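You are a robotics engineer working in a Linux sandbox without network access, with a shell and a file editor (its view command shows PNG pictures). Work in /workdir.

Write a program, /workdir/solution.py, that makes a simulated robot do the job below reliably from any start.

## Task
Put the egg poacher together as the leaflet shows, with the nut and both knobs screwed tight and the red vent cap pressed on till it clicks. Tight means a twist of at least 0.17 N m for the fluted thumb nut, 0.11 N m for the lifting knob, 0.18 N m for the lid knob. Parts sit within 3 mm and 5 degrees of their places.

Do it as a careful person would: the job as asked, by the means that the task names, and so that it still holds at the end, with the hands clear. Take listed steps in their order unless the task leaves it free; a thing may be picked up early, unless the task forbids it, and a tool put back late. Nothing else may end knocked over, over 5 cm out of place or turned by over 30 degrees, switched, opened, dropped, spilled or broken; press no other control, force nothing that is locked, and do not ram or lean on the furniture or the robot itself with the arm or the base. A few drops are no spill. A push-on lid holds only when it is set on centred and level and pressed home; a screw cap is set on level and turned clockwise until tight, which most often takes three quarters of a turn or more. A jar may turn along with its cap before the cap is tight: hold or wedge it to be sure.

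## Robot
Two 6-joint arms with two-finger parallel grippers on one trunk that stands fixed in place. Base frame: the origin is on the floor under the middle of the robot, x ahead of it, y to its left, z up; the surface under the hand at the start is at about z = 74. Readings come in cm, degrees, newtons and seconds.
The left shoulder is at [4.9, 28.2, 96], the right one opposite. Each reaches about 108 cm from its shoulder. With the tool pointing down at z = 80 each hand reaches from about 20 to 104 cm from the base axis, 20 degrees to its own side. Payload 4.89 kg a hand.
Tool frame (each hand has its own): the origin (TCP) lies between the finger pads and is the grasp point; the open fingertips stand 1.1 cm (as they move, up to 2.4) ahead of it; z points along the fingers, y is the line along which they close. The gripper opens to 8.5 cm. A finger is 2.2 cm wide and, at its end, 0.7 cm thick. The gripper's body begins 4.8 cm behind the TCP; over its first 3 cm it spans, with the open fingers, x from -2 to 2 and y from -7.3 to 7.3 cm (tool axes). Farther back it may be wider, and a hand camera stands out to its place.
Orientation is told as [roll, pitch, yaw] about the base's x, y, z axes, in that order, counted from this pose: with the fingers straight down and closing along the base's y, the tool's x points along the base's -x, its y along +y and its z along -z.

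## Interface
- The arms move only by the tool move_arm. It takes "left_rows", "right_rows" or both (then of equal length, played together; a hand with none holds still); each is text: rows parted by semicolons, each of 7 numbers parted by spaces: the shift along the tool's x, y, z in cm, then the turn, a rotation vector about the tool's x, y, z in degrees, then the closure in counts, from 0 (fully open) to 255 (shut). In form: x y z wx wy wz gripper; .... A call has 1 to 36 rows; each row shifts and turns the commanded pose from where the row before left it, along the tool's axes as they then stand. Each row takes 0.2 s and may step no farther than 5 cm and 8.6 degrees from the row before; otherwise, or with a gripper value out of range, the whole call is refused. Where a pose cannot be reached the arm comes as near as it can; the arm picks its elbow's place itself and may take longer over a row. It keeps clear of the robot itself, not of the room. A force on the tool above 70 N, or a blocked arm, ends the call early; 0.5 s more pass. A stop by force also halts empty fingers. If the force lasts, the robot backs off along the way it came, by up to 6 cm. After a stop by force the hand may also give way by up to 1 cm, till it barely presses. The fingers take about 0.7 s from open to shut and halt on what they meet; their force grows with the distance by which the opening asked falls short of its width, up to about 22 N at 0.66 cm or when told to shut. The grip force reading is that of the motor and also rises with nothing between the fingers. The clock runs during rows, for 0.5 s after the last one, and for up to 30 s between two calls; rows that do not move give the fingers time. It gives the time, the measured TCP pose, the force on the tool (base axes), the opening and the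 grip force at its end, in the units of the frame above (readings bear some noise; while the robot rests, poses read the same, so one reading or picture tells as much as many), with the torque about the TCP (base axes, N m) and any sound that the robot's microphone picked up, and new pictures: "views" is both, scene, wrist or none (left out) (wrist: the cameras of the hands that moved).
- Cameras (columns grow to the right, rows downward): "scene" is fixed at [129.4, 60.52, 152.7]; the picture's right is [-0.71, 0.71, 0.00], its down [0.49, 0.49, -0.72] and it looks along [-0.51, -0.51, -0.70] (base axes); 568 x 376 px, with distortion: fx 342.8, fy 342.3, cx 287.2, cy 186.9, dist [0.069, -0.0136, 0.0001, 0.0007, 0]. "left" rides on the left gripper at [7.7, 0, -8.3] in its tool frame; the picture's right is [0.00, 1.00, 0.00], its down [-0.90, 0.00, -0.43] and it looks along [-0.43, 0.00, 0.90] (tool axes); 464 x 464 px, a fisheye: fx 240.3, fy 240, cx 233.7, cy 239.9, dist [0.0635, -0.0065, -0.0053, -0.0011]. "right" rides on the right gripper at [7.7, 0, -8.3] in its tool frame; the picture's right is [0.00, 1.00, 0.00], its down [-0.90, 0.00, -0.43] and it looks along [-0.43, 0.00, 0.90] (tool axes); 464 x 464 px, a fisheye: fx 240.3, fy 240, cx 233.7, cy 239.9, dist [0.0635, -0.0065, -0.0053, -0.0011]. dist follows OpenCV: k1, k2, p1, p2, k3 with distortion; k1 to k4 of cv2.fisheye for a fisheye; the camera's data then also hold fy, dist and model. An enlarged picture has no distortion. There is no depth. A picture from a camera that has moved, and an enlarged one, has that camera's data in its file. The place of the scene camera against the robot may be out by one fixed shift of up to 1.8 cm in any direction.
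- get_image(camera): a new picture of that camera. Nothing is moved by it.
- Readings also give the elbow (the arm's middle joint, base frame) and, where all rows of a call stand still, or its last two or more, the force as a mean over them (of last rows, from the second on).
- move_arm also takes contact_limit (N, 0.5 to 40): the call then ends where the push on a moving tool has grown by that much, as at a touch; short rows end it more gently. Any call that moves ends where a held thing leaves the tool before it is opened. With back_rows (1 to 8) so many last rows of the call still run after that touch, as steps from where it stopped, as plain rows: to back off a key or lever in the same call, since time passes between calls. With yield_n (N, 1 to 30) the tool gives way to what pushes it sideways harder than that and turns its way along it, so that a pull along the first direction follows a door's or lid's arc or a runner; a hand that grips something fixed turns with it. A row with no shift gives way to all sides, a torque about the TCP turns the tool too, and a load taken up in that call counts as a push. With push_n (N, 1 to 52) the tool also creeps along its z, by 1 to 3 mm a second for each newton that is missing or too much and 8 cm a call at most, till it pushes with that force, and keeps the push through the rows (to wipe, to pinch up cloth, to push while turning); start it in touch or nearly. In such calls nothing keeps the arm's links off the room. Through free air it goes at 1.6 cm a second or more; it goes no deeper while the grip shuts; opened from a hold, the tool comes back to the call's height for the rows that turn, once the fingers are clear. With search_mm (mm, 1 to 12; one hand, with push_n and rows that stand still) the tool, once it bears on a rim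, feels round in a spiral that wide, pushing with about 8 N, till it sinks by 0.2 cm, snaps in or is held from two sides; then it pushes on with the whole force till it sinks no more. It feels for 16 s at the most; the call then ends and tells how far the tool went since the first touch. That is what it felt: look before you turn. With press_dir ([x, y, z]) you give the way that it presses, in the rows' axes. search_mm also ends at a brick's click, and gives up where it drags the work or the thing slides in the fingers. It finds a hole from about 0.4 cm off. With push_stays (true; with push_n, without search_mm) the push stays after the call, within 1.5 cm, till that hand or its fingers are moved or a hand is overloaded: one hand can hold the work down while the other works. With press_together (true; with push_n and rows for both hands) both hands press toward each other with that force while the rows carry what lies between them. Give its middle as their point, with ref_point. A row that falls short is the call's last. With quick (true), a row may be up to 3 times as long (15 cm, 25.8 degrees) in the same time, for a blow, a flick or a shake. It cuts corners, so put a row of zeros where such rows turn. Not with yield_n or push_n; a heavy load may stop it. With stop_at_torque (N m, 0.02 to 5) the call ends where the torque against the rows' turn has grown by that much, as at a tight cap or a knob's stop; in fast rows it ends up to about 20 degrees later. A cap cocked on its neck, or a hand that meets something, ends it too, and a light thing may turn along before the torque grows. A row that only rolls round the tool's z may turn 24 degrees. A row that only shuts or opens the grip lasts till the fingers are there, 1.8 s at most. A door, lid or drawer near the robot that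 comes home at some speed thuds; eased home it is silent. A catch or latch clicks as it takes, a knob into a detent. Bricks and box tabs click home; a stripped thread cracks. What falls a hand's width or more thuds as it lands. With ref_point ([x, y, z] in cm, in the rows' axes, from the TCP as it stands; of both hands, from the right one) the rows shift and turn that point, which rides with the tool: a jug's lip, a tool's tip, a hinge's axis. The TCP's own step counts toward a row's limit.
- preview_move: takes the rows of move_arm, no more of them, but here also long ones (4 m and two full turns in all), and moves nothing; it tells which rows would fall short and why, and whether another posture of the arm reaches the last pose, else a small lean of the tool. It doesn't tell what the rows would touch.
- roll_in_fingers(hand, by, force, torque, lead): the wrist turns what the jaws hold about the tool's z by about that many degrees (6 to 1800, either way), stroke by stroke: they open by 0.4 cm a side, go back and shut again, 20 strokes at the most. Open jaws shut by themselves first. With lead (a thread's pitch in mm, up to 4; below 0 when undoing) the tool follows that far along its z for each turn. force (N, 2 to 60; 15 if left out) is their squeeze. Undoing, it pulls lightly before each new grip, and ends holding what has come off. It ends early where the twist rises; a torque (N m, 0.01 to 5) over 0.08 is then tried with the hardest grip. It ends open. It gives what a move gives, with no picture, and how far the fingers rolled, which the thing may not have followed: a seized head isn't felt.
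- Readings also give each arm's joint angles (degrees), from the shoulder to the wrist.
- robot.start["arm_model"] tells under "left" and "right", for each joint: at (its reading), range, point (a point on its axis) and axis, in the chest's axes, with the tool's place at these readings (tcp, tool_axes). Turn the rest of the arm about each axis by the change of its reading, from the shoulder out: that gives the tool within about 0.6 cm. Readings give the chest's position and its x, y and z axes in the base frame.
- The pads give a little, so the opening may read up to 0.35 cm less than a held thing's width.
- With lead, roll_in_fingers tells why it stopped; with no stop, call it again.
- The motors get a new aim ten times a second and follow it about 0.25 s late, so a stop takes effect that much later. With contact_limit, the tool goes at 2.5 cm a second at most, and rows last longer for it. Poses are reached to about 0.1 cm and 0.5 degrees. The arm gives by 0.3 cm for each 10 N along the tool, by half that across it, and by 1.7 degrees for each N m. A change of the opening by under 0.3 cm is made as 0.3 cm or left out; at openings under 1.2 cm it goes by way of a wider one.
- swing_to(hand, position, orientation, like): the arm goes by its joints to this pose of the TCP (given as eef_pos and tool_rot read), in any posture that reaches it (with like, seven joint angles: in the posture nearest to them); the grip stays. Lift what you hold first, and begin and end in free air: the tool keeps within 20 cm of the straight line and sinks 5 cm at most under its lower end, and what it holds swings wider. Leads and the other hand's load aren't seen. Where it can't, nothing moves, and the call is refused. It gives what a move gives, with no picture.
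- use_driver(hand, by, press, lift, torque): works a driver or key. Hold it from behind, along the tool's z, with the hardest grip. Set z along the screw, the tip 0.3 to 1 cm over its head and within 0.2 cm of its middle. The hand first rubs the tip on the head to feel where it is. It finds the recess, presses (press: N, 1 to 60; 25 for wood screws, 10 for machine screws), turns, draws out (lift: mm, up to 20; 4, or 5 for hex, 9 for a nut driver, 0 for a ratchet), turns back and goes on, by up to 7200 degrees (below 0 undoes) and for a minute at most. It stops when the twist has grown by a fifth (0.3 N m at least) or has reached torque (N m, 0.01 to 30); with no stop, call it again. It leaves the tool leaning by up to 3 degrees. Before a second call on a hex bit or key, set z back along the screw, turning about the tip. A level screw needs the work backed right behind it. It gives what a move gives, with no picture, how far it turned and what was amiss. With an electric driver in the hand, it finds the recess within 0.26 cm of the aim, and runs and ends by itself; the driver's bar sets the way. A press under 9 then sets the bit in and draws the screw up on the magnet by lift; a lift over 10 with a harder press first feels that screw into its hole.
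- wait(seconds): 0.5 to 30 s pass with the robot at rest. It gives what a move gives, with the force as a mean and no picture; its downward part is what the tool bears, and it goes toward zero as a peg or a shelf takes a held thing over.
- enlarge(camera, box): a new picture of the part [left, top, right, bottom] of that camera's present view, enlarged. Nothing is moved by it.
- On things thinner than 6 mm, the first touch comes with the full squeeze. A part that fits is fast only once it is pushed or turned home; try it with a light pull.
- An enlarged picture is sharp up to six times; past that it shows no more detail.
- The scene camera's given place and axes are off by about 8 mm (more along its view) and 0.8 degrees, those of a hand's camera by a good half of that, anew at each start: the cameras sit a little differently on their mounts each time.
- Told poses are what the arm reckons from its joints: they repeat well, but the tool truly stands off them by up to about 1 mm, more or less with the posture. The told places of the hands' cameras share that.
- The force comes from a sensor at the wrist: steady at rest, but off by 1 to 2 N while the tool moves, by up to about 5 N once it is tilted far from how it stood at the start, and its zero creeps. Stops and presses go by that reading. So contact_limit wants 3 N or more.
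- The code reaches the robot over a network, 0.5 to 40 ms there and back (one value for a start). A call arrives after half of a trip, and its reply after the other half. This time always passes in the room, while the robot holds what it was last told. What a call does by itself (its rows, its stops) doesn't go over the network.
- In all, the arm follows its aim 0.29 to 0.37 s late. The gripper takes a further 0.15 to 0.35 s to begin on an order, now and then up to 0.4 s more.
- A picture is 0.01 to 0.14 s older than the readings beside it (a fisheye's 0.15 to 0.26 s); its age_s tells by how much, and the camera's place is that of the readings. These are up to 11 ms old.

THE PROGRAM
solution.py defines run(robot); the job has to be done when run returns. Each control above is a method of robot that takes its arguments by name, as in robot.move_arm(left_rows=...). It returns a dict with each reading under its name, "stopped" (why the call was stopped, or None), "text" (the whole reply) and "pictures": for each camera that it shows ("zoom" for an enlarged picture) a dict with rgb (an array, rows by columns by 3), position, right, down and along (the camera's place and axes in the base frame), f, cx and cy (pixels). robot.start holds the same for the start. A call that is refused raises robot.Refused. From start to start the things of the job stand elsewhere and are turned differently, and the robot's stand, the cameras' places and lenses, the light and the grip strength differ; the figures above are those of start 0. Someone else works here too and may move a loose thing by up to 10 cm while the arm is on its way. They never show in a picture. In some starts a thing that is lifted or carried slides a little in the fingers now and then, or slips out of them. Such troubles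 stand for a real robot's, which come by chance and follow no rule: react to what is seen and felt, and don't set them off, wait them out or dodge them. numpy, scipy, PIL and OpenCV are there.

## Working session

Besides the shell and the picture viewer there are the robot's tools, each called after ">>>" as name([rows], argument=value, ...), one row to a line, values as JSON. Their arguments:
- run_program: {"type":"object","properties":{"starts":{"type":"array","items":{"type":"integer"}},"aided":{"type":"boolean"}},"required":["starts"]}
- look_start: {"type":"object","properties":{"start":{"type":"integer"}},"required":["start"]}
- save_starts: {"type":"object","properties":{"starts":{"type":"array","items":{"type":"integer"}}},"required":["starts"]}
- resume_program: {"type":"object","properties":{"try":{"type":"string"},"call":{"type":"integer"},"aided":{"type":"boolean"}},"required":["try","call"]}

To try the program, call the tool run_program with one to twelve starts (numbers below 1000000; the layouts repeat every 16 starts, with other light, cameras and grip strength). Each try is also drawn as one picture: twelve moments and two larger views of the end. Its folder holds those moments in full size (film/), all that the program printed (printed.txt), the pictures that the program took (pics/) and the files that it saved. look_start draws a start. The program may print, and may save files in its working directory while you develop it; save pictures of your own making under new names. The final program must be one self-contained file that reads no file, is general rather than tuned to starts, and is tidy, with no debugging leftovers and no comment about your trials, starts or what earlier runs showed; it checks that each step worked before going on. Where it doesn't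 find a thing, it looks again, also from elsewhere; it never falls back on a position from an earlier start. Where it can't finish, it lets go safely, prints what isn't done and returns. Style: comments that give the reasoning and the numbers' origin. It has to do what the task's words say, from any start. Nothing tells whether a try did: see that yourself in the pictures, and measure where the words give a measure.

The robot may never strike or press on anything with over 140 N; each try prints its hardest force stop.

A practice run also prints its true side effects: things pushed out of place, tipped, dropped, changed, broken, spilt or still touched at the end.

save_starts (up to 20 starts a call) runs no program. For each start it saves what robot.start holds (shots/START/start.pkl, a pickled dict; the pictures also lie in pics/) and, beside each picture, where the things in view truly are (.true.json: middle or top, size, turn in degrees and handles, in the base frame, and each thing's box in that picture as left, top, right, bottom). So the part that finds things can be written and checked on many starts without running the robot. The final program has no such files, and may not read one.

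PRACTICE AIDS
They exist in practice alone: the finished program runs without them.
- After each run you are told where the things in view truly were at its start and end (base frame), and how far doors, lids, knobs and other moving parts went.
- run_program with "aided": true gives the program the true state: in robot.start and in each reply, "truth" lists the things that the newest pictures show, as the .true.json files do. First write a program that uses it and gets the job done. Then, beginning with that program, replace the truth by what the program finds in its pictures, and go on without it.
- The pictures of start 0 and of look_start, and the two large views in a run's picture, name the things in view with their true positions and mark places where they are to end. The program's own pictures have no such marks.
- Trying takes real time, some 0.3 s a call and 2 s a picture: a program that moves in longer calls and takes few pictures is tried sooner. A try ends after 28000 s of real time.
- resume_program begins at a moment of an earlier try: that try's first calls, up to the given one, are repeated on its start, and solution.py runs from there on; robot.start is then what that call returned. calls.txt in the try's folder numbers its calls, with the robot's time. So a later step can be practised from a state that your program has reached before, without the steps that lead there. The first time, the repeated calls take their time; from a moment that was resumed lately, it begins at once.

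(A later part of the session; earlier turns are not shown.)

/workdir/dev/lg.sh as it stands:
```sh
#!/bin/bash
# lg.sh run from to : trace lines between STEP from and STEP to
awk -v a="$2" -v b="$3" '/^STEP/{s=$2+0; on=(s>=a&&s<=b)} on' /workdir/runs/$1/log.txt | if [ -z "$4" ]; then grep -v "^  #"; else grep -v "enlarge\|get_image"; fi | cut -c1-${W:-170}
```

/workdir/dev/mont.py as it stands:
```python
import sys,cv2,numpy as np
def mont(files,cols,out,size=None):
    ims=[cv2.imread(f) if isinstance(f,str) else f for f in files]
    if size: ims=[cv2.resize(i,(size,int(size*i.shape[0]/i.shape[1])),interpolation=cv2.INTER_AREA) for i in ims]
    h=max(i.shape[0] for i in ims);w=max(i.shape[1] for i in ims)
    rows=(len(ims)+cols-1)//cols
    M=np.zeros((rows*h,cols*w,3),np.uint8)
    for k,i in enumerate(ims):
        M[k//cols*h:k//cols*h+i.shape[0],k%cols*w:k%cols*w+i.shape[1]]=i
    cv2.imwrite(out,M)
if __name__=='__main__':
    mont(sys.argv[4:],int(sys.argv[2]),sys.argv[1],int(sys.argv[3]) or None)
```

```bash
cd /workdir; W=220 dev/lg.sh 025_start41 9 9 | grep -v "    ev" | head -70; grep -n "TROUBLE" runs/025_start*/log.txt | cut -c1-200
```

```text
STEP 9 lid call 513 t 988.9
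TAKE vent cap (97.03 9.98 73.98 y11.0 t0.0) left lean 19 cost 2.2 width 1.8 fits False
see seize vent cap (97.03 9.98 73.98 y11.0 t0.0) moved [0.00 0.00 0.00 0.00 0.00 0.00] share 0.00
TROUBLE in take : the vent cap is not where it was
FIND vent cap
CLUES  (0s)
CLUES  (0s)
CLUES [96.5 10.5 74.8]2.5:0.60 (0s)
hint (97.06 9.82 73.69 y18.7 t0.6) 1.60 (1s)
EXAMINE (97.06 9.82 73.69 y18.7 t0.6)
see examine vent cap (97.03 9.97 73.98 y5.0 t0.0) moved [-0.01 0.13 0.00 0.00 0.00 0.00] share 1.00
EXAMINED True (97.03 9.97 73.98 y5.0 t0.0) fallen False (19s)
FOUND (97.03 9.97 73.98 y5.0 t0.0) (29s)
STEP 9 lid call 528 t 1022.2
TAKE vent cap (97.03 9.97 73.98 y5.0 t0.0) left lean 19 cost 2.2 width 1.8 fits False
see seize vent cap (97.03 9.97 73.98 y5.0 t0.0) moved [0.00 0.00 0.00 0.00 0.00 0.00] share 0.00
TROUBLE in take : the vent cap is not where it was
FIND vent cap
CLUES  (0s)
CLUES  (0s)
CLUES [96.4 10.4 74.8]2.5:0.60 (0s)
hint (97.06 9.84 73.72 y-14.3 t0.6) 1.60 (1s)
EXAMINE (97.06 9.84 73.72 y-14.3 t0.6)
see examine vent cap (97.05 9.99 73.98 y1.1 t0.0) moved [-0.02 0.13 0.00 0.00 0.00 0.00] share 1.00
EXAMINED True (97.05 9.99 73.98 y1.1 t0.0) fallen False (17s)
FOUND (97.05 9.99 73.98 y1.1 t0.0) (27s)
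STEP 9 lid call 543 t 1061.5
TAKE vent cap (97.05 9.99 73.98 y1.1 t0.0) left lean 19 cost 2.2 width 1.8 fits False
see seize vent cap (97.05 9.99 73.98 y1.1 t0.0) moved [0.00 0.00 0.00 0.00 0.00 0.00] share 0.00
TROUBLE in take : the vent cap is not where it was
FIND vent cap
CLUES  (0s)
CLUES  (0s)
CLUES [96.5 10.5 74.8]2.5:0.60 (0s)
hint (97.06 9.82 73.69 y-14.2 t0.5) 1.60 (1s)
EXAMINE (97.06 9.82 73.69 y-14.2 t0.5)
see examine vent cap (97.04 10.01 73.98 y-51.7 t0.0) moved [-0.02 0.00 0.00 0.00 0.00 0.00] share 1.00
EXAMINED True (97.04 10.01 73.98 y-51.7 t0.0) fallen False (16s)
FOUND (97.04 10.01 73.98 y-51.7 t0.0) (26s)
STEP 9 lid call 558 t 1100.4
TAKE vent cap (97.04 10.01 73.98 y-51.7 t0.0) left lean 19 cost 2.2 width 1.8 fits False
see seize vent cap (97.04 10.01 73.98 y-51.7 t0.0) moved [0.00 0.00 0.00 0.00 0.00 0.00] share 0.00
TROUBLE in take : the vent cap is not where it was
FIND vent cap
CLUES  (0s)
CLUES  (0s)
CLUES [96.4 10.4 74.8]2.5:0.60 (0s)
hint (96.96 9.93 73.97 y-33.3 t5.2) 1.60 (1s)
EXAMINE (96.96 9.93 73.97 y-33.3 t5.2)
see examine vent cap (97.03 10.01 73.98 y-0.3 t0.0) moved [-0.02 0.19 0.00 0.00 0.00 0.00] share 1.00
EXAMINED True (97.03 10.01 73.98 y-0.3 t0.0) fallen False (16s)
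FOUND (97.03 10.01 73.98 y-0.3 t0.0) (25s)
STEP 9 lid call 573 t 1138.8
TAKE vent cap (97.03 10.01 73.98 y-0.3 t0.0) left lean 19 cost 2.2 width 1.8 fits False
see seize vent cap (97.03 10.01 73.98 y-0.3 t0.0) moved [0.00 0.00 0.00 0.00 0.00 0.00] share 0.00
TROUBLE in take : the vent cap is not where it was
FIND vent cap
CLUES  (0s)
CLUES  (0s)
CLUES [96.5 10.5 74.8]2.5:0.60 (0s)
hint (97.02 9.86 73.76 y21.6 t0.8) 1.60 (1s)
EXAMINE (97.02 9.86 73.76 y21.6 t0.8)
see examine vent cap (97.01 9.98 73.98 y30.2 t0.0) moved [0.05 0.11 0.00 0.00 0.00 0.00] share 0.99
EXAMINED True (97.01 9.98 73.98 y30.2 t0.0) fallen False (17s)
FOUND (97.01 9.98 73.98 y30.2 t0.0) (26s)
STEP 9 lid call 588 t 1178.2
TAKE vent cap (97.01 9.98 73.98 y30.2 t0.0) left lean 19 cost 2.2 width 1.8 fits False
see seize vent cap (97.01 9.98 73.98 y30.2 t0.0) moved [0.00 0.00 0.00 0.00 0.00 0.00] share 0.00
TROUBLE in take : the vent cap is not where it was
FIND vent cap
runs/025_start39/log.txt:662:TROUBLE in take : the cup is not where it was
runs/025_start41/log.txt:165:TROUBLE in examine : no camera can be brought there
runs/025_start41/log.txt:799:TROUBLE in take : the vent cap is not where it was
runs/025_start41/log.txt:837:TROUBLE in take : the vent cap is not where it was
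runs/025_start41/log.txt:875:TROUBLE in take : the vent cap is not where it was
runs/025_start41/log.txt:913:TROUBLE in take : the vent cap is not where it was
runs/025_start41/log.txt:951:TROUBLE in take : the vent cap is not where it was
runs/025_start41/log.txt:989:TROUBLE in take : the vent cap is not where it was
runs/025_start41/log.txt:1027:TROUBLE in take : the vent cap is not where it was
runs/025_start41/log.txt:1065:TROUBLE in take : the vent cap is not where it was
runs/025_start41/log.txt:1103:TROUBLE in take : the vent cap is not where it was
runs/025_start41/log.txt:1141:TROUBLE in take : the vent cap is not where it was
runs/025_start41/log.txt:1179:TROUBLE in take : the vent cap is not where it was
runs/025_start41/log.txt:1217:TROUBLE in take : the vent cap is not where it was
runs/025_start41/log.txt:1255:TROUBLE in take : the vent cap is not where it was
runs/025_start41/log.txt:1293:TROUBLE in take : the vent cap is not where it was
runs/025_start42/log.txt:426:TROUBLE in take : the trivet is not where it was
runs/025_start54/log.txt:323:TROUBLE in take : the plate is not where it was
runs/025_start59/log.txt:169:TROUBLE in screw : the nut has slipped out of the fingers
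runs/025_start59/log.txt:190:TROUBLE in examine : no camera can be brought there
runs/025_start59/log.txt:720:TROUBLE in take : the cup is not where it was
```

View /workdir/runs/025_start41/film.png

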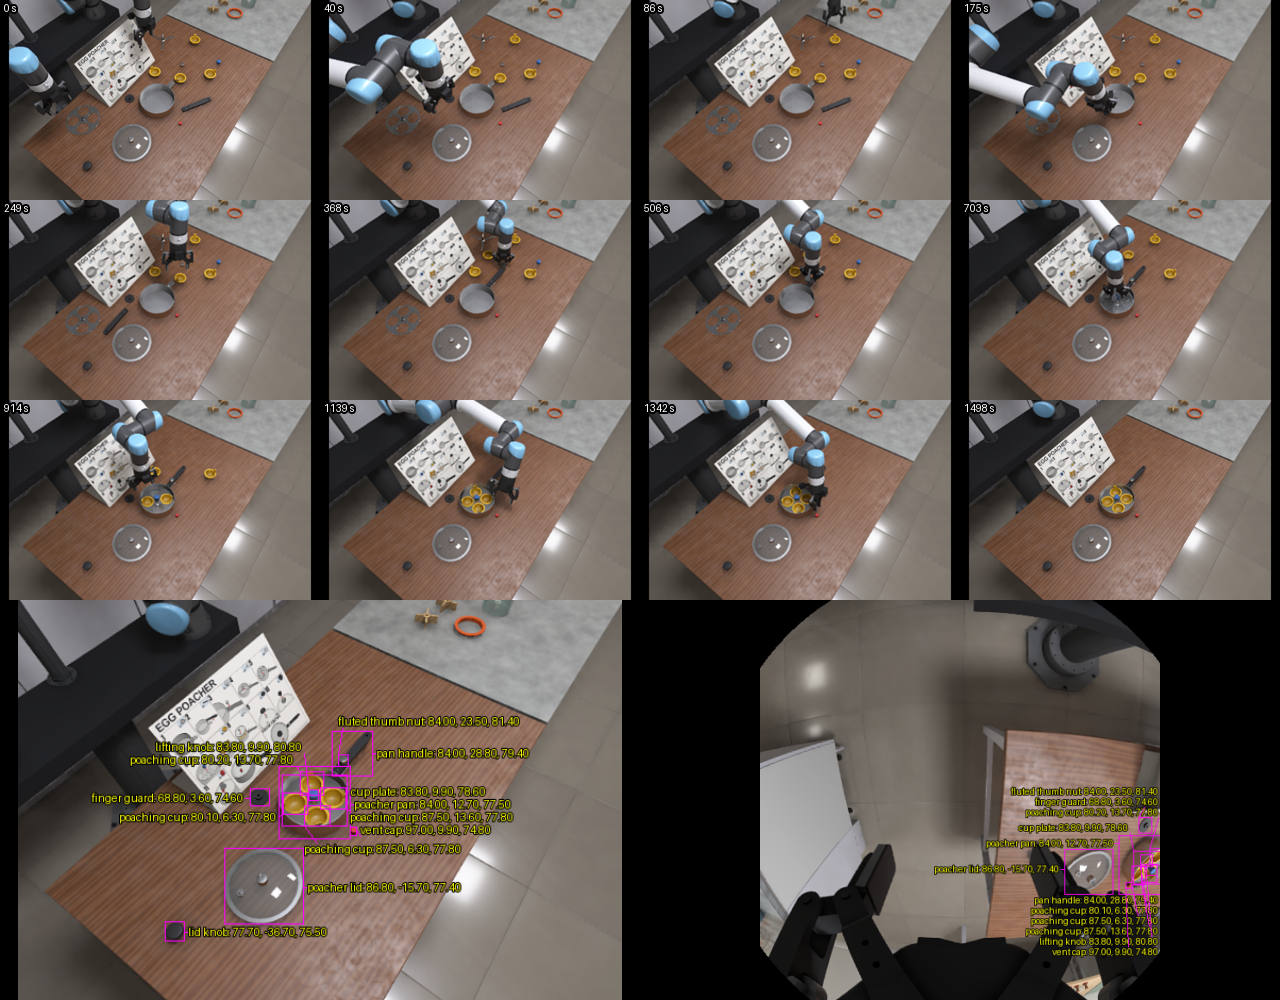

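```bash
cd /workdir; sed -n 128,200p runs/025_start41/log.txt | grep -v "    ev\|enlarge\|get_image" | cut -c1-200; echo ======; sed -n 135,235p runs/025_start59/log.txt | grep -v "    ev\|enlarge\|get_image"| cut -c1-230
```

```text
  #98 t182.8 move_arm8 {'contact_limit': 6.0} r p[97.2 -5.99 78.48] r[-0.2 27.8 -120.1] F[-1.0 -0.3 2.2] T[0.24 -0.25 -0.01] op2.4 
  #99 t183.8 move_arm2  r p[97.25 -5.96 78.45] r[-0.7 27.7 -120.6] F[-1.3 1.2 2.3] T[0.27 -0.31 0.04] op2.4 
  #100 t184.9 move_arm2  r p[97.23 -5.99 78.44] r[-0.6 27.4 -120.5] F[-0.2 1.4 1.9] T[0.31 -0.32 -0.03] op2.4 
  #101 t188.9 move_arm21 {'contact_limit': 4.0} r p[97.15 -6.16 77.0] r[-0.5 27.2 -120.4] F[-0.7 1.2 1.2] T[-0.15 -0.13 -0.05] op2.4 stopped in row 18 (right hand): the force on the tool changed by as
LOWERED handle left 0.08 push -0.7 (10s)
  #102 t190.0 move_arm2  r p[97.14 -6.08 77.16] r[-0.5 26.8 -120.5] F[-1.0 1.4 -0.2] T[-0.04 -0.21 -0.07] op2.4 
  #103 t193.7 move_arm15 {'contact_limit': 8.0} r p[91.94 -3.07 77.17] r[-0.6 26.4 -120.7] F[-0.3 0.6 -0.5] T[-0.01 -0.12 -0.08] op2.4 
  #104 t194.8 move_arm2  r p[92.75 -3.46 77.49] r[-0.7 26.2 -120.6] F[-0.6 1.1 -1.7] T[-0.17 -0.04 -0.06] op2.4 
  #105 t196.4 move_arm5  r p[91.66 -5.42 81.93] r[-0.6 26.2 -120.6] F[-0.7 0.6 -1.5] T[-0.1 -0.06 -0.06] op2.4 
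STAND 1 takes, cost 3.7 (72.18 -3.88 73.98 y-90.1 t0.0) (0s)
PUT handle (72.18 -3.88 73.98 y-90.1 t0.0) right lean 27
  #106 t204.4 move_arm36  r p[77.84 -2.06 95.45] r[-10.7 4.2 22.2] F[-0.8 0.0 -1.0] T[0.06 -0.19 0.03] op2.4 
  #107 t210.1 move_arm25  r p[72.17 -1.92 81.25] r[-0.5 27.3 89.4] F[-1.4 -0.1 -0.3] T[0.14 -0.2 0.11] op2.4 
see see_hold handle (72.16 -1.66 78.25 y-90.9 t0.5) moved [0.04 -0.02 -0.02 0.40 -0.05 -0.78] share 0.98
slid 0.26 hold vs grip [-0.08 -0.04 -0.05 0.26 0.18 -0.51] (1s)
  #109 t212.4 move_arm8 {'contact_limit': 6.0} r p[72.19 -4.12 78.49] r[-0.1 27.3 90.5] F[-1.4 -0.2 -0.7] T[0.12 -0.19 0.12] op2.4 
  #110 t213.5 move_arm2  r p[72.19 -4.12 78.45] r[-0.1 27.2 90.5] F[-1.6 -0.3 -0.8] T[0.12 -0.21 0.11] op2.4 
  #111 t217.6 move_arm21 {'contact_limit': 4.0} r p[72.27 -4.1 76.99] r[-0.1 27.2 90.5] F[-0.5 -0.7 1.0] T[0.19 -0.11 0.06] op2.4 stopped in row 18 (right hand): the force on the tool changed by as mu
LOWERED handle left 0.05 push 1.8 (8s)
  #112 t219.7 move_arm5  r p[72.27 -4.1 76.99] r[-0.1 27.2 90.5] F[-1.3 -0.6 0.7] T[0.12 -0.17 0.11] op3.84 
  #113 t221.9 move_arm8  r p[72.17 -1.85 81.44] r[-0.1 27.2 90.5] F[-1.2 -0.6 0.0] T[0.08 -0.19 0.08] op3.84 
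see put_down handle (72.21 -3.73 73.98 y-90.0 t0.0) moved [-0.09 -0.03 0.00 0.00 0.00 0.01] share 0.89
FIND vent cap
  #115 t225.9 move_arm16  r p[87.06 4.85 93.75] r[0.1 -12.1 29.8] F[-1.1 0.3 -0.7] T[-0.04 -0.17 -0.04] op8.51 
CLUES  (0s)
  #117 t228.7 move_arm10  r p[86.98 -0.67 98.56] r[0.2 -11.9 50.2] F[-0.9 0.7 -0.1] T[-0.09 -0.12 -0.03] op8.51 
CLUES [96.9  9.6 74.8]2.5:0.60 (0s)
hint (97.84 10.75 74.21 y37.1 t81.4) 1.54 (1s)
EXAMINE (97.84 10.75 74.21 y37.1 t81.4)
  #120 t232.2 move_arm11  r p[93.56 6.09 83.53] r[0.1 -24.0 47.3] F[-0.9 0.3 -0.2] T[-0.03 -0.14 -0.03] op8.51 
TROUBLE in examine : no camera can be brought there
FIND vent cap
  #122 t234.9 move_arm10  r p[85.2 3.23 90.76] r[0.0 -23.9 29.9] F[-1.1 0.8 -0.1] T[-0.1 -0.14 -0.07] op8.51 
CLUES  (0s)
  #124 t237.3 move_arm8  r p[84.23 5.4 98.01] r[-0.1 -11.9 19.9] F[-1.0 0.6 -0.3] T[-0.07 -0.15 -0.02] op8.51 
CLUES  (0s)
  #126 t243.8 move_arm29  r p[47.9 -57.97 111.9] r[0.0 -0.3 0.2] F[-0.4 0.5 0.5] T[-0.06 -0.06 0.01] op8.51 
  #127 t249.1 move_arm23  l p[88.54 21.04 97.95] r[-0.2 -12.2 -49.8] F[0.1 0.5 0.3] T[-0.07 0.02 0.01] op8.48 
CLUES [96.6 10.5 74.8]2.5:0.60 (0s)
hint (97.06 9.81 73.73 y4.3 t0.6) 1.60 (1s)
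EXAMINE (97.06 9.81 73.73 y4.3 t0.6)
  #130 t252.7 move_arm11  l p[93.8 14.25 83.71] r[0.1 -24.0 -52.5] F[0.6 -0.4 0.3] T[0.07 0.06 0.02] op8.48 
  #132 t257.0 move_arm18  l p[91.62 9.2 83.78] r[0.0 -24.1 6.7] F[-0.1 0.6 1.6] T[-0.11 0.07 -0.02] op8.48 
  #134 t262.2 move_arm22  l p[96.41 15.29 83.73] r[0.1 -24.0 -83.1] F[0.8 -0.4 0.8] T[0.1 0.1 0.01] op8.48 
see examine vent cap (97.03 9.98 73.98 y11.0 t0.0) moved [-0.01 0.02 0.00 0.00 0.00 0.00] share 0.80
EXAMINED True (97.03 9.98 73.98 y11.0 t0.0) fallen False (16s)
FOUND (97.03 9.98 73.98 y11.0 t0.0) (31s)
STEP 0 handle call 135 t 262.2
TAKE cup (85.59 31.22 73.98 y-93.3 t0.0) left lean 0 cost 0.0 width 6.8 fits False
  #136 t277.1 move_arm27  l p[85.68 31.35 82.24] r[0.2 0.1 41.4] F[0.1 0.2 0.4] T[-0.04 0.0 0.02] op8.48 
======
INSPECT handle [0.25 0.25 0.00 0.00 0.00 -0.86] -> None (3s)
STEP 1 nut call 102 t 160.6
TAKE nut (71.58 8.46 73.97 y8.4 t0.0) right lean 0 cost 0.0 width 2.45 fits True
  #103 t164.2 move_arm14  r p[71.59 8.44 82.24] r[-0.4 -0.1 75.9] F[0.3 -0.1 0.3] T[0.02 0.04 0.01] op4.08 
see seize nut (71.46 8.44 73.97 y6.8 t0.0) moved [-0.12 -0.01 0.00 0.00 0.00 -1.58] share 0.58
  #105 t165.6 move_arm3  r p[71.47 8.45 81.16] r[-0.2 -0.1 74.2] F[0.0 0.1 0.7] T[-0.02 -0.01 -0.02] op4.08 
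  #106 t167.7 move_arm8 {'contact_limit': 6.0} r p[71.48 8.4 77.17] r[-0.2 -0.1 74.2] F[0.1 -0.2 0.4] T[0.06 0.0 -0.01] op4.08 
  #107 t169.9 move_arm5  r p[71.47 8.4 77.18] r[-0.2 -0.1 74.2] F[0.2 -0.1 0.6] T[0.03 0.04 0.0] op2.48 
see seize nut (71.40 8.52 73.97 y7.4 t0.0) moved [-0.05 0.08 0.00 0.00 0.00 0.62] share 0.67
  #109 t172.0 move_arm7  r p[71.48 8.43 82.14] r[-0.2 -0.1 74.2] F[-0.1 -0.2 -0.2] T[0.02 -0.01 -0.01] op2.48 
hold vs grip [0.09 -0.10 0.00 0.20 -0.10 0.70] bias [0.01 0.02 -0.03 -0.22 0.09 0.00] (11s)
  #110 t176.4 move_arm19  r p[89.19 -7.88 86.81] r[-0.1 0.0 16.5] F[0.7 0.1 -0.2] T[-0.01 0.1 -0.02] op2.48 
see see_hold nut (89.28 -7.73 83.53 y-50.3 t0.2) moved [-0.01 0.02 -0.04 0.12 -0.05 -0.00] share 0.73
slid 0.05 hold vs grip [0.11 -0.12 -0.04 0.20 0.04 0.70] (1s)
see insert pan (75.60 -6.51 73.97 y-4.7 t0.0) moved [-0.06 -0.03 0.00 0.00 0.00 0.73] share 0.50
  #114 t178.2 move_arm5 {'contact_limit': 6.0} r p[89.06 -7.68 84.51] r[-0.1 0.0 17.0] F[0.3 0.2 0.2] T[-0.02 0.05 0.0] op2.48 
  #115 t179.2 move_arm2  r p[89.13 -7.76 84.6] r[-0.1 0.0 17.0] F[0.4 0.4 0.0] T[-0.05 0.06 -0.02] op2.48 
  #116 t181.3 move_arm15 {'contact_limit': 4.0} r p[89.11 -7.76 84.18] r[-0.1 0.0 17.0] F[0.3 0.3 1.2] T[-0.04 0.04 0.0] op2.48 stopped in row 8 (right hand): the force on the tool changed by as much as was asked; the commanded po
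LOWERED nut left 0.76 push 1.2 (4s)
  #117 t186.1 move_arm21 {'stop_at_torque': 0.12} r p[89.21 -7.39 84.17] r[-0.2 -0.1 -142.5] F[-0.1 -0.2 0.4] T[0.06 -0.02 -0.01] op2.48 
SCREW
  #118 t186.9 move_arm1  r p[89.21 -7.4 84.17] r[-0.2 -0.1 -142.6] F[-0.3 -0.3 0.4] T[0.06 -0.03 0.0] op2.48 
  #119 t188.9 move_arm5  r p[89.21 -7.4 84.17] r[-0.2 -0.1 -142.6] F[-0.3 -0.4 0.2] T[0.08 -0.02 -0.01] op4.05 
  #120 t192.9 move_arm17  r p[89.25 -7.34 84.18] r[0.0 -0.2 172.3] F[0.1 0.5 0.4] T[-0.04 0.01 -0.01] op4.05 
  #121 t193.8 move_arm2  r p[89.18 -7.55 84.08] r[0.0 -0.2 172.2] F[0.4 0.3 0.3] T[-0.03 0.06 0.01] op4.05 
  #122 t196.0 move_arm5  r p[89.18 -7.54 84.08] r[0.0 -0.2 172.2] F[0.1 0.4 0.2] T[-0.05 0.02 0.01] op0.0 
TROUBLE in screw : the nut has slipped out of the fingers
FIND nut
  #123 t201.8 move_arm26  r p[83.58 -9.88 95.82] r[-0.1 -0.1 22.5] F[0.8 0.0 0.1] T[0.02 0.13 -0.02] op8.53 
CLUES [97.6  4.3 75.2]2.5:0.55 [84.4  8.5 75.2]2.5:0.44 [60.4  8.5 75.2]2.5:0.26 [87.4  7.6 75.2]2.5:0.25 [75.6 -6.5 75.7]9.0:0.20 [75.6 -6.5 79.2]9.0:0.20 [75.6 -6.5 82.2]9.0:0.20 (0s)
hint (99.30 6.36 74.55 y12.1 t31.9) 1.06 (1s)
hint (84.26 10.97 74.30 y-1.0 t39.7) 0.60 (1s)
hint (85.28 9.23 74.43 y8.9 t45.0) 0.49 (1s)
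hint (78.45 -16.18 75.80 y-118.1 t95.0) 0.64 (4s)
hint (83.67 -2.78 78.65 y31.7 t109.1) 0.58 (6s)
hint (84.66 -5.14 83.84 y22.4 t106.8) 0.68 (6s)
EXAMINE (99.30 6.36 74.55 y12.1 t31.9)
  #131 t218.6 move_arm24  r p[47.94 -57.95 112.0] r[0.0 0.1 0.2] F[0.5 0.2 0.1] T[0.0 0.06 0.0] op8.53 
  #132 t225.0 move_arm29  l p[93.44 4.92 85.07] r[0.0 -24.2 9.0] F[0.4 0.9 -0.7] T[-0.13 -0.06 -0.06] op8.53 
TROUBLE in examine : no camera can be brought there
FIND nut
  #134 t227.8 move_arm11  l p[89.49 9.38 94.52] r[0.1 -12.2 -21.2] F[0.1 0.1 -1.1] T[-0.03 -0.06 -0.01] op8.53 
CLUES [86.9 -5.4 75.2]2.5:0.60 [86.8 -4.9 76. ]2.5:0.60 [98.3  6.6 75.2]2.5:0.53 [92.9 -5.7 75.2]2.5:0.33 [89.9 -5.1 75.2]2.5:0.32 [75.6 -6.5 75.7]9.0:0.20 [75.6 -6.5 79.2]9.0:0.20 [75.6 -6.5 82.2]9.0:0.20 (0s)
hint (88.57 -8.18 76.30 y158.1 t120.5) 0.96 (1s)
hint (88.36 -7.52 77.22 y-179.9 t129.9) 1.05 (2s)
hint (99.24 5.00 74.74 y-16.0 t59.9) 0.85 (1s)
hint (92.82 -6.77 74.42 y-18.5 t55.2) 0.55 (1s)
hint (88.77 -8.38 76.01 y-165.0 t119.3) 0.66 (1s)
hint (82.61 -12.69 76.43 y-140.0 t122.2) 0.60 (4s)
EXAMINE (88.36 -7.52 77.22 y-179.9 t129.9)
  #142 t236.6 move_arm13  l p[86.36 -1.23 85.78] r[-0.2 -23.9 -69.3] F[-0.4 -1.0 -0.7] T[0.05 -0.07 0.02] op8.53 
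  #144 t239.4 move_arm11  l p[83.97 -2.98 85.74] r[0.0 -23.9 -39.2] F[1.0 0.3 -0.9] T[-0.08 0.04 -0.07] op8.53 
  #146 t245.7 move_arm28  l p[47.94 57.98 111.93] r[-0.2 -0.2 0.0] F[-0.3 0.3 -0.5] T[-0.06 -0.05 -0.01] op8.53 
  #147 t251.3 move_arm25  r p[87.57 -12.37 85.81] r[-0.1 -23.6 80.5] F[0.8 -2.6 -0.9] T[0.4 0.1 0.05] op8.53 
see examine nut (90.93 -9.35 74.92 y11.6 t29.9) moved [0.00 0.00 0.00 0.10 -0.15 -1.22] share 0.04
EXAMINED False (90.93 -9.35 74.92 y11.6 t29.9) fallen True (22s)
EXAMINE (88.57 -8.18 76.30 y158.1 t120.5)
  #149 t262.9 move_arm25  r p[47.91 -57.97 111.96] r[-0.1 0.0 0.0] F[0.2 -0.1 0.6] T[0.04 0.03 -0.02] op8.53 
  #150 t269.3 move_arm29  l p[86.49 -1.67 84.95] r[0.2 -24.0 -69.8] F[1.0 -0.2 -1.4] T[-0.08 0.1 -0.08] op8.53 
  #152 t272.1 move_arm11  l p[84.15 -3.46 85.02] r[0.1 -24.1 -39.6] F[1.1 0.1 -1.1] T[-0.06 0.07 -0.06] op8.53 
  #154 t278.4 move_arm28  l p[47.96 57.93 112.04] r[0.1 -0.2 0.2] F[0.5 -0.5 -0.5] T[0.05 0.05 -0.01] op8.53 
  #155 t284.0 move_arm25  r p[87.72 -12.79 85.06] r[-0.1 -23.7 80.3] F[0.5 -1.9 -0.3] T[0.29 0.05 0.02] op8.53 
```

```bash
cd /workdir; for x in 39:662 42:426 54:323 59:720; do s=${x%:*}; l=${x#*:}; echo == $s; sed -n "$((l-6)),$((l+45))p" runs/025_start$s/log.txt | grep -v "    ev\|^  #" | cut -c1-200; done; grep -h "^INSPECT\|^TIGHT \|^PRESSED" runs/025_start48/log.txt | cut -c1-150
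```

```text
== 39
STEP 6 cup call 437 t 854.9
TAKE cup (71.38 24.39 73.87 y151.7 t0.0) left lean 0 cost 0.7 width 1.8 fits True
see seize cup (71.38 24.26 73.87 y-64.5 t0.0) moved [-0.06 0.11 0.00 0.00 0.00 143.80] share 0.00
TROUBLE in take : the cup is not where it was
FIND cup
CLUES [77.8 30.5 76.3]2.5:0.60 (0s)
hint (78.10 30.55 73.79 y0.6 t1.5) 1.39 (1s)
EXAMINE (78.10 30.55 73.79 y0.6 t1.5)
see examine cup (77.91 30.51 73.87 y148.8 t0.0) moved [-0.02 -0.01 0.00 0.00 0.00 149.05] share 0.76
EXAMINED True (77.91 30.51 73.87 y148.8 t0.0) fallen False (20s)
FOUND (77.91 30.51 73.87 y148.8 t0.0) (24s)
STEP 6 cup call 449 t 879.4
TAKE cup (77.91 30.51 73.87 y148.8 t0.0) left lean 0 cost 0.7 width 1.8 fits True
see seize cup (77.87 30.53 73.87 y148.8 t0.0) moved [0.04 -0.00 0.00 0.00 0.00 0.09] share 0.94
see seize cup (77.82 30.56 73.87 y150.4 t0.0) moved [0.06 0.00 0.00 0.00 0.00 1.56] share 0.89
hold vs grip [-0.07 0.09 0.00 0.20 0.00 1.61] bias [-0.02 0.00 -0.01 0.01 0.26 -0.00] (18s)
see see_hold cup (80.16 13.72 83.09 y133.8 t0.6) moved [-0.03 -0.00 -0.04 0.01 0.18 -0.04] share 0.96
slid 0.06 hold vs grip [-0.05 0.08 -0.05 0.20 0.19 1.58] (1s)
== 42
STEP 2 trivet call 255 t 547.9
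TAKE trivet (56.34 47.58 74.02 y25.2 t0.0) left lean 0 cost 0.0 width 1.8 fits True
see seize trivet (56.47 47.56 74.02 y24.9 t0.0) moved [0.11 -0.08 0.00 0.00 0.00 -0.26] share 0.02
TROUBLE in take : the trivet is not where it was
FIND trivet
CLUES [60.6 46.4 76.9]2.5:0.60 [57.6 66.8 76.9]2.5:0.43 [47.4 23.7 76.9]2.5:0.40 [49.9 40.3 76.9]2.5:0.36 [49.6 40.6 77.9]2.5:0.36 [49.3 40.9 79.2]2.5:0.36 [55.5 49.4 76.9]8.0:0.20 (0s)
hint (61.73 44.58 73.69 y24.7 t0.3) 1.47 (2s)
hint (63.82 63.77 77.77 y72.1 t28.1) 0.44 (2s)
hint (48.38 26.21 79.98 y51.0 t50.4) 0.88 (2s)
hint (54.58 37.43 77.52 y87.9 t31.0) 0.56 (2s)
hint (53.79 36.47 75.12 y87.4 t30.0) 0.58 (2s)
hint (55.24 37.25 76.44 y86.8 t39.5) 0.61 (2s)
hint (61.58 44.59 73.95 y24.6 t0.3) 1.02 (4s)
EXAMINE (61.73 44.58 73.69 y24.7 t0.3)
see examine trivet (61.61 44.62 74.02 y24.6 t0.0) moved [-0.00 0.02 0.00 0.00 0.00 -0.12] share 0.91
EXAMINED True (61.61 44.62 74.02 y24.6 t0.0) fallen False (20s)
FOUND (61.61 44.62 74.02 y24.6 t0.0) (40s)
STEP 2 trivet call 272 t 580.2
TAKE trivet (61.61 44.62 74.02 y24.6 t0.0) left lean 0 cost 0.0 width 1.8 fits True
see seize trivet (61.60 44.58 74.02 y24.6 t0.0) moved [-0.02 -0.03 0.00 0.00 0.00 -0.02] share 0.92
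see seize trivet (61.60 44.66 74.02 y24.6 t0.0) moved [0.03 0.07 0.00 0.00 0.00 -0.01] share 0.90
== 54
TAKE plate (54.77 -42.91 74.03 y32.0 t0.0) right lean 0 cost 0.0 width 2.05 fits True
see seize plate (55.06 -43.26 74.03 y37.1 t0.0) moved [0.06 -0.45 0.00 0.00 0.00 5.12] share 0.11
TROUBLE in take : the plate is not where it was
FIND plate
CLUES [ 62.1 -48.5  74.9]2.5:0.60 [ 45.6 -25.7  74.9]2.5:0.37 [ 45.5 -25.8  75.2]2.5:0.37 [ 62.7 -67.1  74.9]2.5:0.28 [ 32.1 -53.3  74.9]2.5:0.27 [ 54.8 -42.9  74.9]8.0:0.20 (0s)
hint (62.44 -48.47 73.86 y32.0 t0.2) 1.54 (1s)
hint (44.73 -24.80 78.22 y75.2 t33.1) 0.53 (2s)
hint (43.49 -26.21 79.32 y-4.5 t29.7) 0.55 (2s)
hint (60.39 -66.94 80.90 y16.4 t44.7) 0.48 (2s)
hint (34.66 -52.74 79.64 y26.5 t45.8) 0.37 (2s)
hint (61.38 -48.15 75.40 y36.7 t9.5) 0.65 (4s)
EXAMINE (62.44 -48.47 73.86 y32.0 t0.2)
see examine plate (62.52 -48.36 74.03 y32.0 t0.0) moved [0.01 0.01 0.00 0.00 0.00 0.02] share 0.72
EXAMINED True (62.52 -48.36 74.03 y32.0 t0.0) fallen False (20s)
FOUND (62.52 -48.36 74.03 y32.0 t0.0) (35s)
STEP 3 plate call 236 t 473.4
TAKE plate (62.52 -48.36 74.03 y32.0 t0.0) right lean 0 cost 0.0 width 2.05 fits True
see seize plate (62.54 -48.35 74.03 y32.0 t0.0) moved [0.02 0.01 0.00 0.00 0.00 -0.03] share 0.68
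see seize plate (62.62 -48.41 74.03 y31.3 t0.0) moved [0.04 -0.09 0.00 0.00 0.00 -0.71] share 0.63
== 59
STEP 5 cup call 453 t 908.5
TAKE cup (62.33 41.90 73.97 y-95.7 t0.0) left lean 0 cost 0.0 width 1.8 fits True
see seize cup (62.24 41.82 73.97 y-4.4 t0.0) moved [0.09 -0.08 0.00 0.00 0.00 91.33] share 0.07
TROUBLE in take : the cup is not where it was
FIND cup
CLUES [68.  43.3 76.4]2.5:0.60 (0s)
hint (68.13 43.44 73.96 y0.3 t0.1) 1.40 (1s)
EXAMINE (68.13 43.44 73.96 y0.3 t0.1)
see examine cup (68.16 43.42 73.97 y-95.7 t0.0) moved [-0.00 0.01 0.00 -0.00 -0.00 -92.54] share 0.94
EXAMINED True (68.16 43.42 73.97 y-95.7 t0.0) fallen False (22s)
FOUND (68.16 43.42 73.97 y-95.7 t0.0) (28s)
STEP 5 cup call 465 t 935.8
TAKE cup (68.16 43.42 73.97 y-95.7 t0.0) left lean 0 cost 0.0 width 1.8 fits True
see seize cup (68.16 43.41 73.97 y-95.6 t0.0) moved [0.01 0.00 0.00 0.00 0.00 0.11] share 0.98
see seize cup (68.15 43.37 73.97 y-95.1 t0.0) moved [0.04 -0.01 0.00 0.00 0.00 0.46] share 0.90
hold vs grip [0.08 -0.04 -0.01 -0.30 0.10 0.51] bias [0.01 -0.00 -0.03 -0.00 -0.12 0.00] (15s)
see see_hold cup (79.80 -2.90 83.18 y41.4 t0.5) moved [0.04 -0.02 -0.02 -0.00 -0.29 -0.00] share 0.94
slid 0.05 hold vs grip [0.09 -0.01 -0.01 -0.30 0.39 0.51] (1s)
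INSPECT handle [-0.27 -0.04 0.00 0.00 0.00 1.74] -> None (5s)
TIGHT True (9s)
INSPECT nut [-0.00 -0.04 0.00 0.00 0.00 2.48] -> None (4s)
INSPECT trivet [0.01 -0.11 0.00 0.00 0.00 -0.24] -> None (4s)
INSPECT plate [-0.08 0.00 0.00 0.00 0.00 -0.31] -> None (5s)
TIGHT False (34s)
TIGHT True (4s)
INSPECT lifting knob [0.07 0.07 0.00 0.00 0.00 0.70] -> (array([-0.25393896,  0.10558216]), -4.211388159064313) (5s)
INSPECT lifting knob [0.08 0.05 0.00 0.00 0.00 0.87] -> None (4s)
INSPECT cup [0.06 -0.04 0.00 0.00 0.00 -0.11] -> None (5s)
INSPECT lifting knob [0.07 0.07 0.00 0.00 0.00 0.70] -> None (4s)
INSPECT cup [-0.05 0.04 0.00 0.00 0.00 -0.63] -> None (4s)
INSPECT lifting knob [0.01 0.08 0.00 0.00 0.00 0.16] -> None (4s)
INSPECT cup [0.07 -0.02 0.00 0.00 0.00 1.35] -> None (4s)
INSPECT lifting knob [0.09 0.07 0.00 0.00 0.00 1.16] -> None (4s)
INSPECT cup [-0.01 -0.09 0.00 0.00 0.00 -1.71] -> None (6s)
INSPECT lifting knob [0.08 0.07 0.00 0.00 0.00 4.49] -> (array([-0.08726156, -0.05445835]), 3.6897542509578187) (5s)
INSPECT lifting knob [0.08 0.07 0.00 0.00 0.00 2.51] -> None (6s)
INSPECT lid [0.17 0.06 0.00 0.00 0.00 0.09] -> None (3s)
INSPECT finger guard [-0.08 0.01 0.00 0.00 0.00 0.00] -> None (3s)
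TIGHT True (8s)
INSPECT lid knob [0.07 -0.02 0.00 0.00 0.00 0.00] -> (array([-0.17878041, -0.20876475]), 36.26309636518829) (6s)
INSPECT lid knob [0.05 -0.02 0.00 0.00 0.00 -0.00] -> None (4s)
INSPECT vent cap [0.04 -0.11 0.00 0.00 0.00 0.00] -> None (3s)
PRESSED True (57s)
INSPECT vent cap [-0.02 -0.03 0.00 0.00 0.00 -0.00] -> None (3s)
```

```bash
cd /workdir; grep "^SURVEY" runs/025_start*/log.txt | sed 's/SURVEY table \([0-9.]*\).*; pan\(([^)]*)\).*mounts/\1 \2/' | cut -c1-200; grep -n "^see.* pan \|^see.* handle \|LOWERED\|INSPECT handle" runs/025_start59/log.txt | head -24 | cut -c1-160; sed -n 235,330p runs/025_start59/log.txt | grep -v "    ev\|^  #" | cut -c1-200; ls runs/025_start59 | grep "ov_1[01]\|ov_09"
```

```text
runs/025_start39/log.txt:73.87 (84.08 9.90 73.87 y89.6 t0.0) [0.42 0.06 1.33 -0.25 0.23 0.08] [-0.11 -0.42 -0.03 -0.19 -0.46 0.48] (143s)
runs/025_start41/log.txt:73.98 (83.62 10.07 73.98 y89.3 t0.0) [0.51 0.13 0.31 0.47 -0.52 0.06] [0.18 -0.08 -0.38 0.46 -0.62 0.67] (119s)
runs/025_start42/log.txt:74.02 (75.11 -0.62 74.02 y85.8 t0.0) [0.16 -0.17 -0.02 0.16 0.42 0.12] [0.06 0.25 1.01 -0.06 -0.29 0.07] (120s)
runs/025_start48/log.txt:73.99 (79.81 -2.68 73.99 y94.6 t0.0) [0.26 0.55 -0.20 -0.14 0.09 0.17] [0.01 -0.08 -0.22 -0.26 0.05 0.20] (128s)
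runs/025_start54/log.txt:74.03 (76.40 -9.94 74.03 y94.3 t0.0) [0.18 -0.06 -0.32 0.46 -0.02 0.08] [-0.14 0.09 0.04 -0.27 -0.22 0.47] (122s)
runs/025_start59/log.txt:73.97 (75.58 -6.64 73.97 y-4.8 t0.0) [-0.05 0.21 0.49 -0.14 0.04 -0.44] [0.13 0.13 -0.00 0.05 -0.17 0.56] (117s)
85:see seize handle (71.67 19.70 73.97 y8.2 t0.0) moved [0.01 0.05 0.00 0.00 0.00 -0.37] share 0.78
91:see seize handle (71.65 19.89 73.97 y7.8 t0.0) moved [0.01 0.18 0.00 0.00 0.00 -0.37] share 0.77
96:see see_hold handle (86.98 -2.52 83.00 y-5.0 t0.4) moved [-0.02 0.01 0.05 0.01 0.21 -0.04] share 0.72
100:see insert pan (75.80 -6.40 73.97 y-4.7 t0.0) moved [0.20 0.26 0.00 0.00 0.00 0.13] share 0.82
106:LOWERED handle left 0.32 push 0.0 (11s)
108:see see_hold handle (86.88 -7.33 78.87 y-4.6 t0.4) moved [0.00 -0.01 -0.01 0.00 0.14 -0.02] share 0.79
113:see see_hold handle (87.22 -2.30 83.07 y-4.6 t0.0) moved [-0.01 0.00 0.02 0.00 0.12 -0.01] share 0.75
117:see insert pan (75.82 -6.41 73.97 y-4.8 t0.0) moved [0.02 -0.01 0.00 0.00 0.00 -0.12] share 0.80
123:LOWERED handle left 0.06 push 3.0 (10s)
125:see see_hold handle (86.85 -7.30 78.63 y-5.0 t0.6) moved [-0.02 0.01 0.01 -0.03 0.35 0.09] share 0.72
131:see inspect pan (75.66 -6.48 73.97 y-5.4 t0.0) moved [-0.15 -0.08 0.00 0.00 0.00 -0.62] share 0.68
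134:see inspect handle (86.99 -7.30 78.57 y-6.3 t0.0) moved [0.25 0.25 0.00 0.00 0.00 -0.86] share 0.45
136:INSPECT handle [0.25 0.25 0.00 0.00 0.00 -0.86] -> None (3s)
156:see insert pan (75.60 -6.51 73.97 y-4.7 t0.0) moved [-0.06 -0.03 0.00 0.00 0.00 0.73] share 0.50
161:LOWERED nut left 0.76 push 1.2 (4s)
287:LOWERED nut left -0.04 push 0.3 (11s)
349:LOWERED nut left -0.01 push 1.0 (8s)
410:see insert pan (75.80 -6.40 73.97 y-4.2 t0.0) moved [0.18 0.13 0.00 0.00 0.00 0.49] share 0.74
415:LOWERED nut left 0.65 push -1.7 (4s)
469:see inspect pan (75.75 -6.39 73.97 y-4.3 t0.0) moved [-0.04 0.00 0.00 0.00 0.00 -0.12] share 0.80
495:see insert pan (75.87 -6.44 73.97 y-4.3 t0.0) moved [0.12 -0.04 0.00 0.00 0.00 -0.04] share 0.90
500:LOWERED trivet left 0.15 push 0.1 (9s)
508:see inspect pan (75.83 -6.44 73.97 y-3.6 t0.0) moved [-0.04 -0.01 0.00 0.00 0.00 0.76] share 0.87
526:see inspect pan (75.85 -6.46 73.97 y-3.6 t0.0) moved [0.02 -0.02 0.00 0.00 0.00 0.03] share 0.87
see examine nut (87.00 -6.08 74.30 y32.4 t25.2) moved [0.04 0.03 0.01 1.09 -1.02 21.65] share 0.24
EXAMINED False (87.00 -6.08 74.30 y32.4 t25.2) fallen True (29s)
EXAMINE (99.24 5.00 74.74 y-16.0 t59.9)
see examine nut (99.46 4.81 74.79 y47.4 t73.4) moved [0.00 -0.00 -0.00 -0.16 -0.04 -0.20] share 0.73
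EXAMINED True (99.46 4.81 74.79 y47.4 t73.4) fallen True (22s)
FOUND (99.46 4.81 74.79 y47.4 t73.4) (86s)
STAND 40 takes, cost 8.4 (77.54 14.20 74.80 y124.7 t73.4) (0s)
TAKE nut (99.46 4.81 74.79 y47.4 t73.4) left lean 36 cost 3.9 width 3.2 fits False
see seize nut (99.45 4.82 74.79 y47.2 t73.4) moved [-0.01 0.01 0.00 0.12 0.15 -0.06] share 0.82
see seize nut (99.42 4.88 74.79 y46.7 t73.4) moved [-0.03 0.04 0.04 0.28 0.34 -0.13] share 0.81
hold vs grip [0.00 -0.00 0.05 -0.06 0.20 -0.50] bias [0.00 -0.00 0.00 -0.17 0.03 -0.22] (13s)
PUT nut (77.54 14.20 74.80 y124.7 t73.4) left lean 36
see see_hold nut (74.94 13.00 78.84 y125.1 t73.7) moved [0.02 -0.04 -0.03 -0.14 0.02 -0.16] share 0.75
slid 0.05 hold vs grip [0.04 0.01 0.03 -0.06 0.41 -0.47] (1s)
LOWERED nut left -0.04 push 0.3 (11s)
FIND nut
CLUES [75.4 15.5 75.2]2.5:0.60 [83.2 14.9 75.2]2.5:0.44 [58.   6.5 75.2]2.5:0.38 [82.6 11.9 75.2]2.5:0.32 [75.6 -6.5 75.7]9.0:0.20 [75.6 -6.5 79.2]9.0:0.20 [75.6 -6.5 82.2]9.0:0.20 (0s)
hint (74.41 16.55 74.40 y-20.3 t60.4) 0.98 (1s)
hint (82.46 15.06 74.55 y-10.6 t53.2) 0.83 (2s)
hint (57.33 5.57 74.71 y-40.8 t68.5) 0.43 (2s)
hint (83.61 12.25 74.53 y-3.0 t47.5) 0.43 (2s)
hint (81.22 -10.54 76.03 y22.1 t99.9) 0.34 (5s)
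hint (79.93 -8.00 80.26 y29.4 t82.7) 0.20 (7s)
hint (76.96 -0.13 83.59 y22.1 t91.1) 0.20 (6s)
EXAMINE (74.41 16.55 74.40 y-20.3 t60.4)
see examine nut (77.64 14.28 74.70 y-17.0 t70.7) moved [-0.01 0.01 0.00 0.08 0.51 1.65] share 0.68
EXAMINED True (77.64 14.28 74.70 y-17.0 t70.7) fallen True (22s)
FOUND (77.64 14.28 74.70 y-17.0 t70.7) (50s)
STAND 1853 takes, cost 0.5 (74.54 14.20 73.97 y103.0 t0.0) (1s)
TAKE nut (77.64 14.28 74.70 y-17.0 t70.7) left lean 6 cost 0.1 width 2.45 fits False
ov_090_see_hold0.jpg
ov_092_insert0.jpg
ov_092_insert1.jpg
ov_097_see_hold0.jpg
ov_101_inspect0.jpg
ov_102_inspect0.jpg
ov_104_seize0.jpg
ov_108_seize0.jpg
ov_111_see_hold0.jpg
ov_113_insert0.jpg
ov_113_insert1.jpg
```

```bash
cd /workdir; d=runs/025_start59; python3 dev/mont.py pics/m.png 3 464 $d/ov_092_insert0.jpg $d/ov_101_inspect0.jpg $d/ov_102_inspect0.jpg $d/ov_111_see_hold0.jpg $d/ov_113_insert0.jpg $d/ov_113_insert1.jpg; grep -h "see in.* pan \|see inspect handle" runs/025_start{39,41,42,48,54}/log.txt | awk '{print $2,$3,$4,$5,$7,$NF}' | paste - - - - | head -40
```

```text
insert pan (83.98 9.98 y89.8 0.73	inspect pan (84.07 9.97 y89.7 0.81	inspect handle (84.15 20.92 y91.1 0.72	insert pan (84.04 10.10 y90.1 0.71
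inspect pan (84.01 10.17 y90.5 0.80	insert pan (83.98 10.10 y89.9 0.87	inspect pan (83.75 10.00 y89.3 0.86	inspect pan (83.61 9.96 y89.0 0.87
inspect pan (83.71 10.07 y89.1 0.78	inspect pan (83.71 10.03 y89.1 0.79	inspect pan (83.71 10.05 y89.1 0.79	inspect pan (83.66 9.99 y88.9 0.80
inspect pan (83.57 9.98 y88.9 0.78	inspect pan (83.70 10.01 y88.7 0.79	inspect pan (83.85 10.11 y88.8 0.73	inspect pan (83.74 9.99 y89.3 0.86
insert pan (83.85 10.10 y88.9 0.83	insert pan (83.80 10.05 y89.7 0.74	insert pan (83.83 10.06 y89.7 0.74	inspect pan (83.80 10.01 y89.2 0.71
inspect handle (84.02 20.99 y91.0 0.82	insert pan (83.85 10.09 y89.7 0.76	inspect pan (83.84 10.00 y90.1 0.73	insert pan (83.85 9.95 y89.3 0.78
inspect pan (83.86 9.96 y89.3 0.81	inspect pan (83.81 9.97 y89.2 0.73	inspect pan (83.83 9.97 y89.2 0.73	inspect pan (83.85 9.96 y89.2 0.76
inspect pan (83.80 9.98 y89.1 0.83	inspect pan (83.97 9.97 y89.3 0.85	inspect pan (83.77 9.94 y89.1 0.78	inspect pan (83.92 10.00 y89.2 0.81
insert pan (75.26 -0.63 y86.4 0.77	inspect pan (75.23 -0.63 y86.1 0.80	inspect handle (76.03 10.27 y87.8 0.76	insert pan (75.25 -0.64 y86.2 0.81
inspect pan (75.23 -0.54 y85.7 0.78	insert pan (75.10 -0.61 y85.8 0.89	inspect pan (75.06 -0.60 y85.7 0.82	inspect pan (75.06 -0.62 y85.7 0.83
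inspect pan (75.14 -0.59 y86.3 0.91	inspect pan (75.04 -0.59 y85.7 0.74	inspect pan (75.04 -0.61 y85.6 0.75	inspect pan (75.04 -0.64 y85.7 0.75
inspect pan (75.07 -0.73 y85.7 0.79	inspect pan (75.16 -0.58 y85.9 0.90	inspect pan (74.95 -0.66 y85.4 0.80	inspect pan (75.03 -0.63 y85.6 0.76
insert pan (75.10 -0.61 y86.0 0.93	insert pan (79.72 -2.65 y94.7 0.72	inspect pan (79.63 -2.53 y93.8 0.55	inspect handle (78.96 8.27 y95.5 0.78
insert pan (79.71 -2.60 y93.8 0.61	inspect pan (79.69 -2.58 y94.4 0.71	insert pan (79.76 -2.65 y93.9 0.72	inspect pan (79.70 -2.69 y93.8 0.68
inspect pan (79.81 -2.69 y94.0 0.86	inspect pan (79.74 -2.72 y93.8 0.70	inspect pan (79.70 -2.70 y93.8 0.67	inspect pan (79.61 -2.66 y93.4 0.78
inspect pan (79.70 -2.70 y93.8 0.68	inspect pan (79.57 -2.74 y93.4 0.77	inspect pan (79.80 -2.67 y94.0 0.84	inspect pan (79.58 -2.67 y93.7 0.88
inspect pan (79.70 -2.70 y93.8 0.66	inspect pan (79.71 -2.76 y93.8 0.80	inspect pan (79.68 -2.71 y93.8 0.67	inspect pan (79.70 -2.70 y93.8 0.66
insert pan (79.80 -2.65 y94.2 0.75	insert pan (79.82 -2.66 y94.2 0.77	insert pan (79.81 -2.66 y94.2 0.76	insert pan (76.49 -9.77 y94.8 0.75
inspect pan (76.42 -9.75 y94.6 0.67	inspect handle (75.77 1.03 y96.2 0.76	insert pan (76.47 -9.85 y94.5 0.84	inspect pan (76.45 -9.82 y94.6 0.78
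insert pan (76.35 -9.81 y94.1 0.78	inspect pan (76.38 -9.78 y94.2 0.82	inspect pan (76.27 -9.87 y93.5 0.94	inspect pan (76.38 -9.80 y94.1 0.85
inspect pan (76.31 -9.79 y94.1 0.84	inspect pan (76.21 -9.98 y93.4 0.79	inspect pan (76.26 -9.87 y93.5 0.90	inspect pan (76.29 -9.82 y93.8 0.84
inspect pan (76.30 -9.80 y94.0 0.86	inspect pan (76.28 -9.78 y93.9 0.84	insert pan (76.36 -9.79 y93.6 0.96	
```

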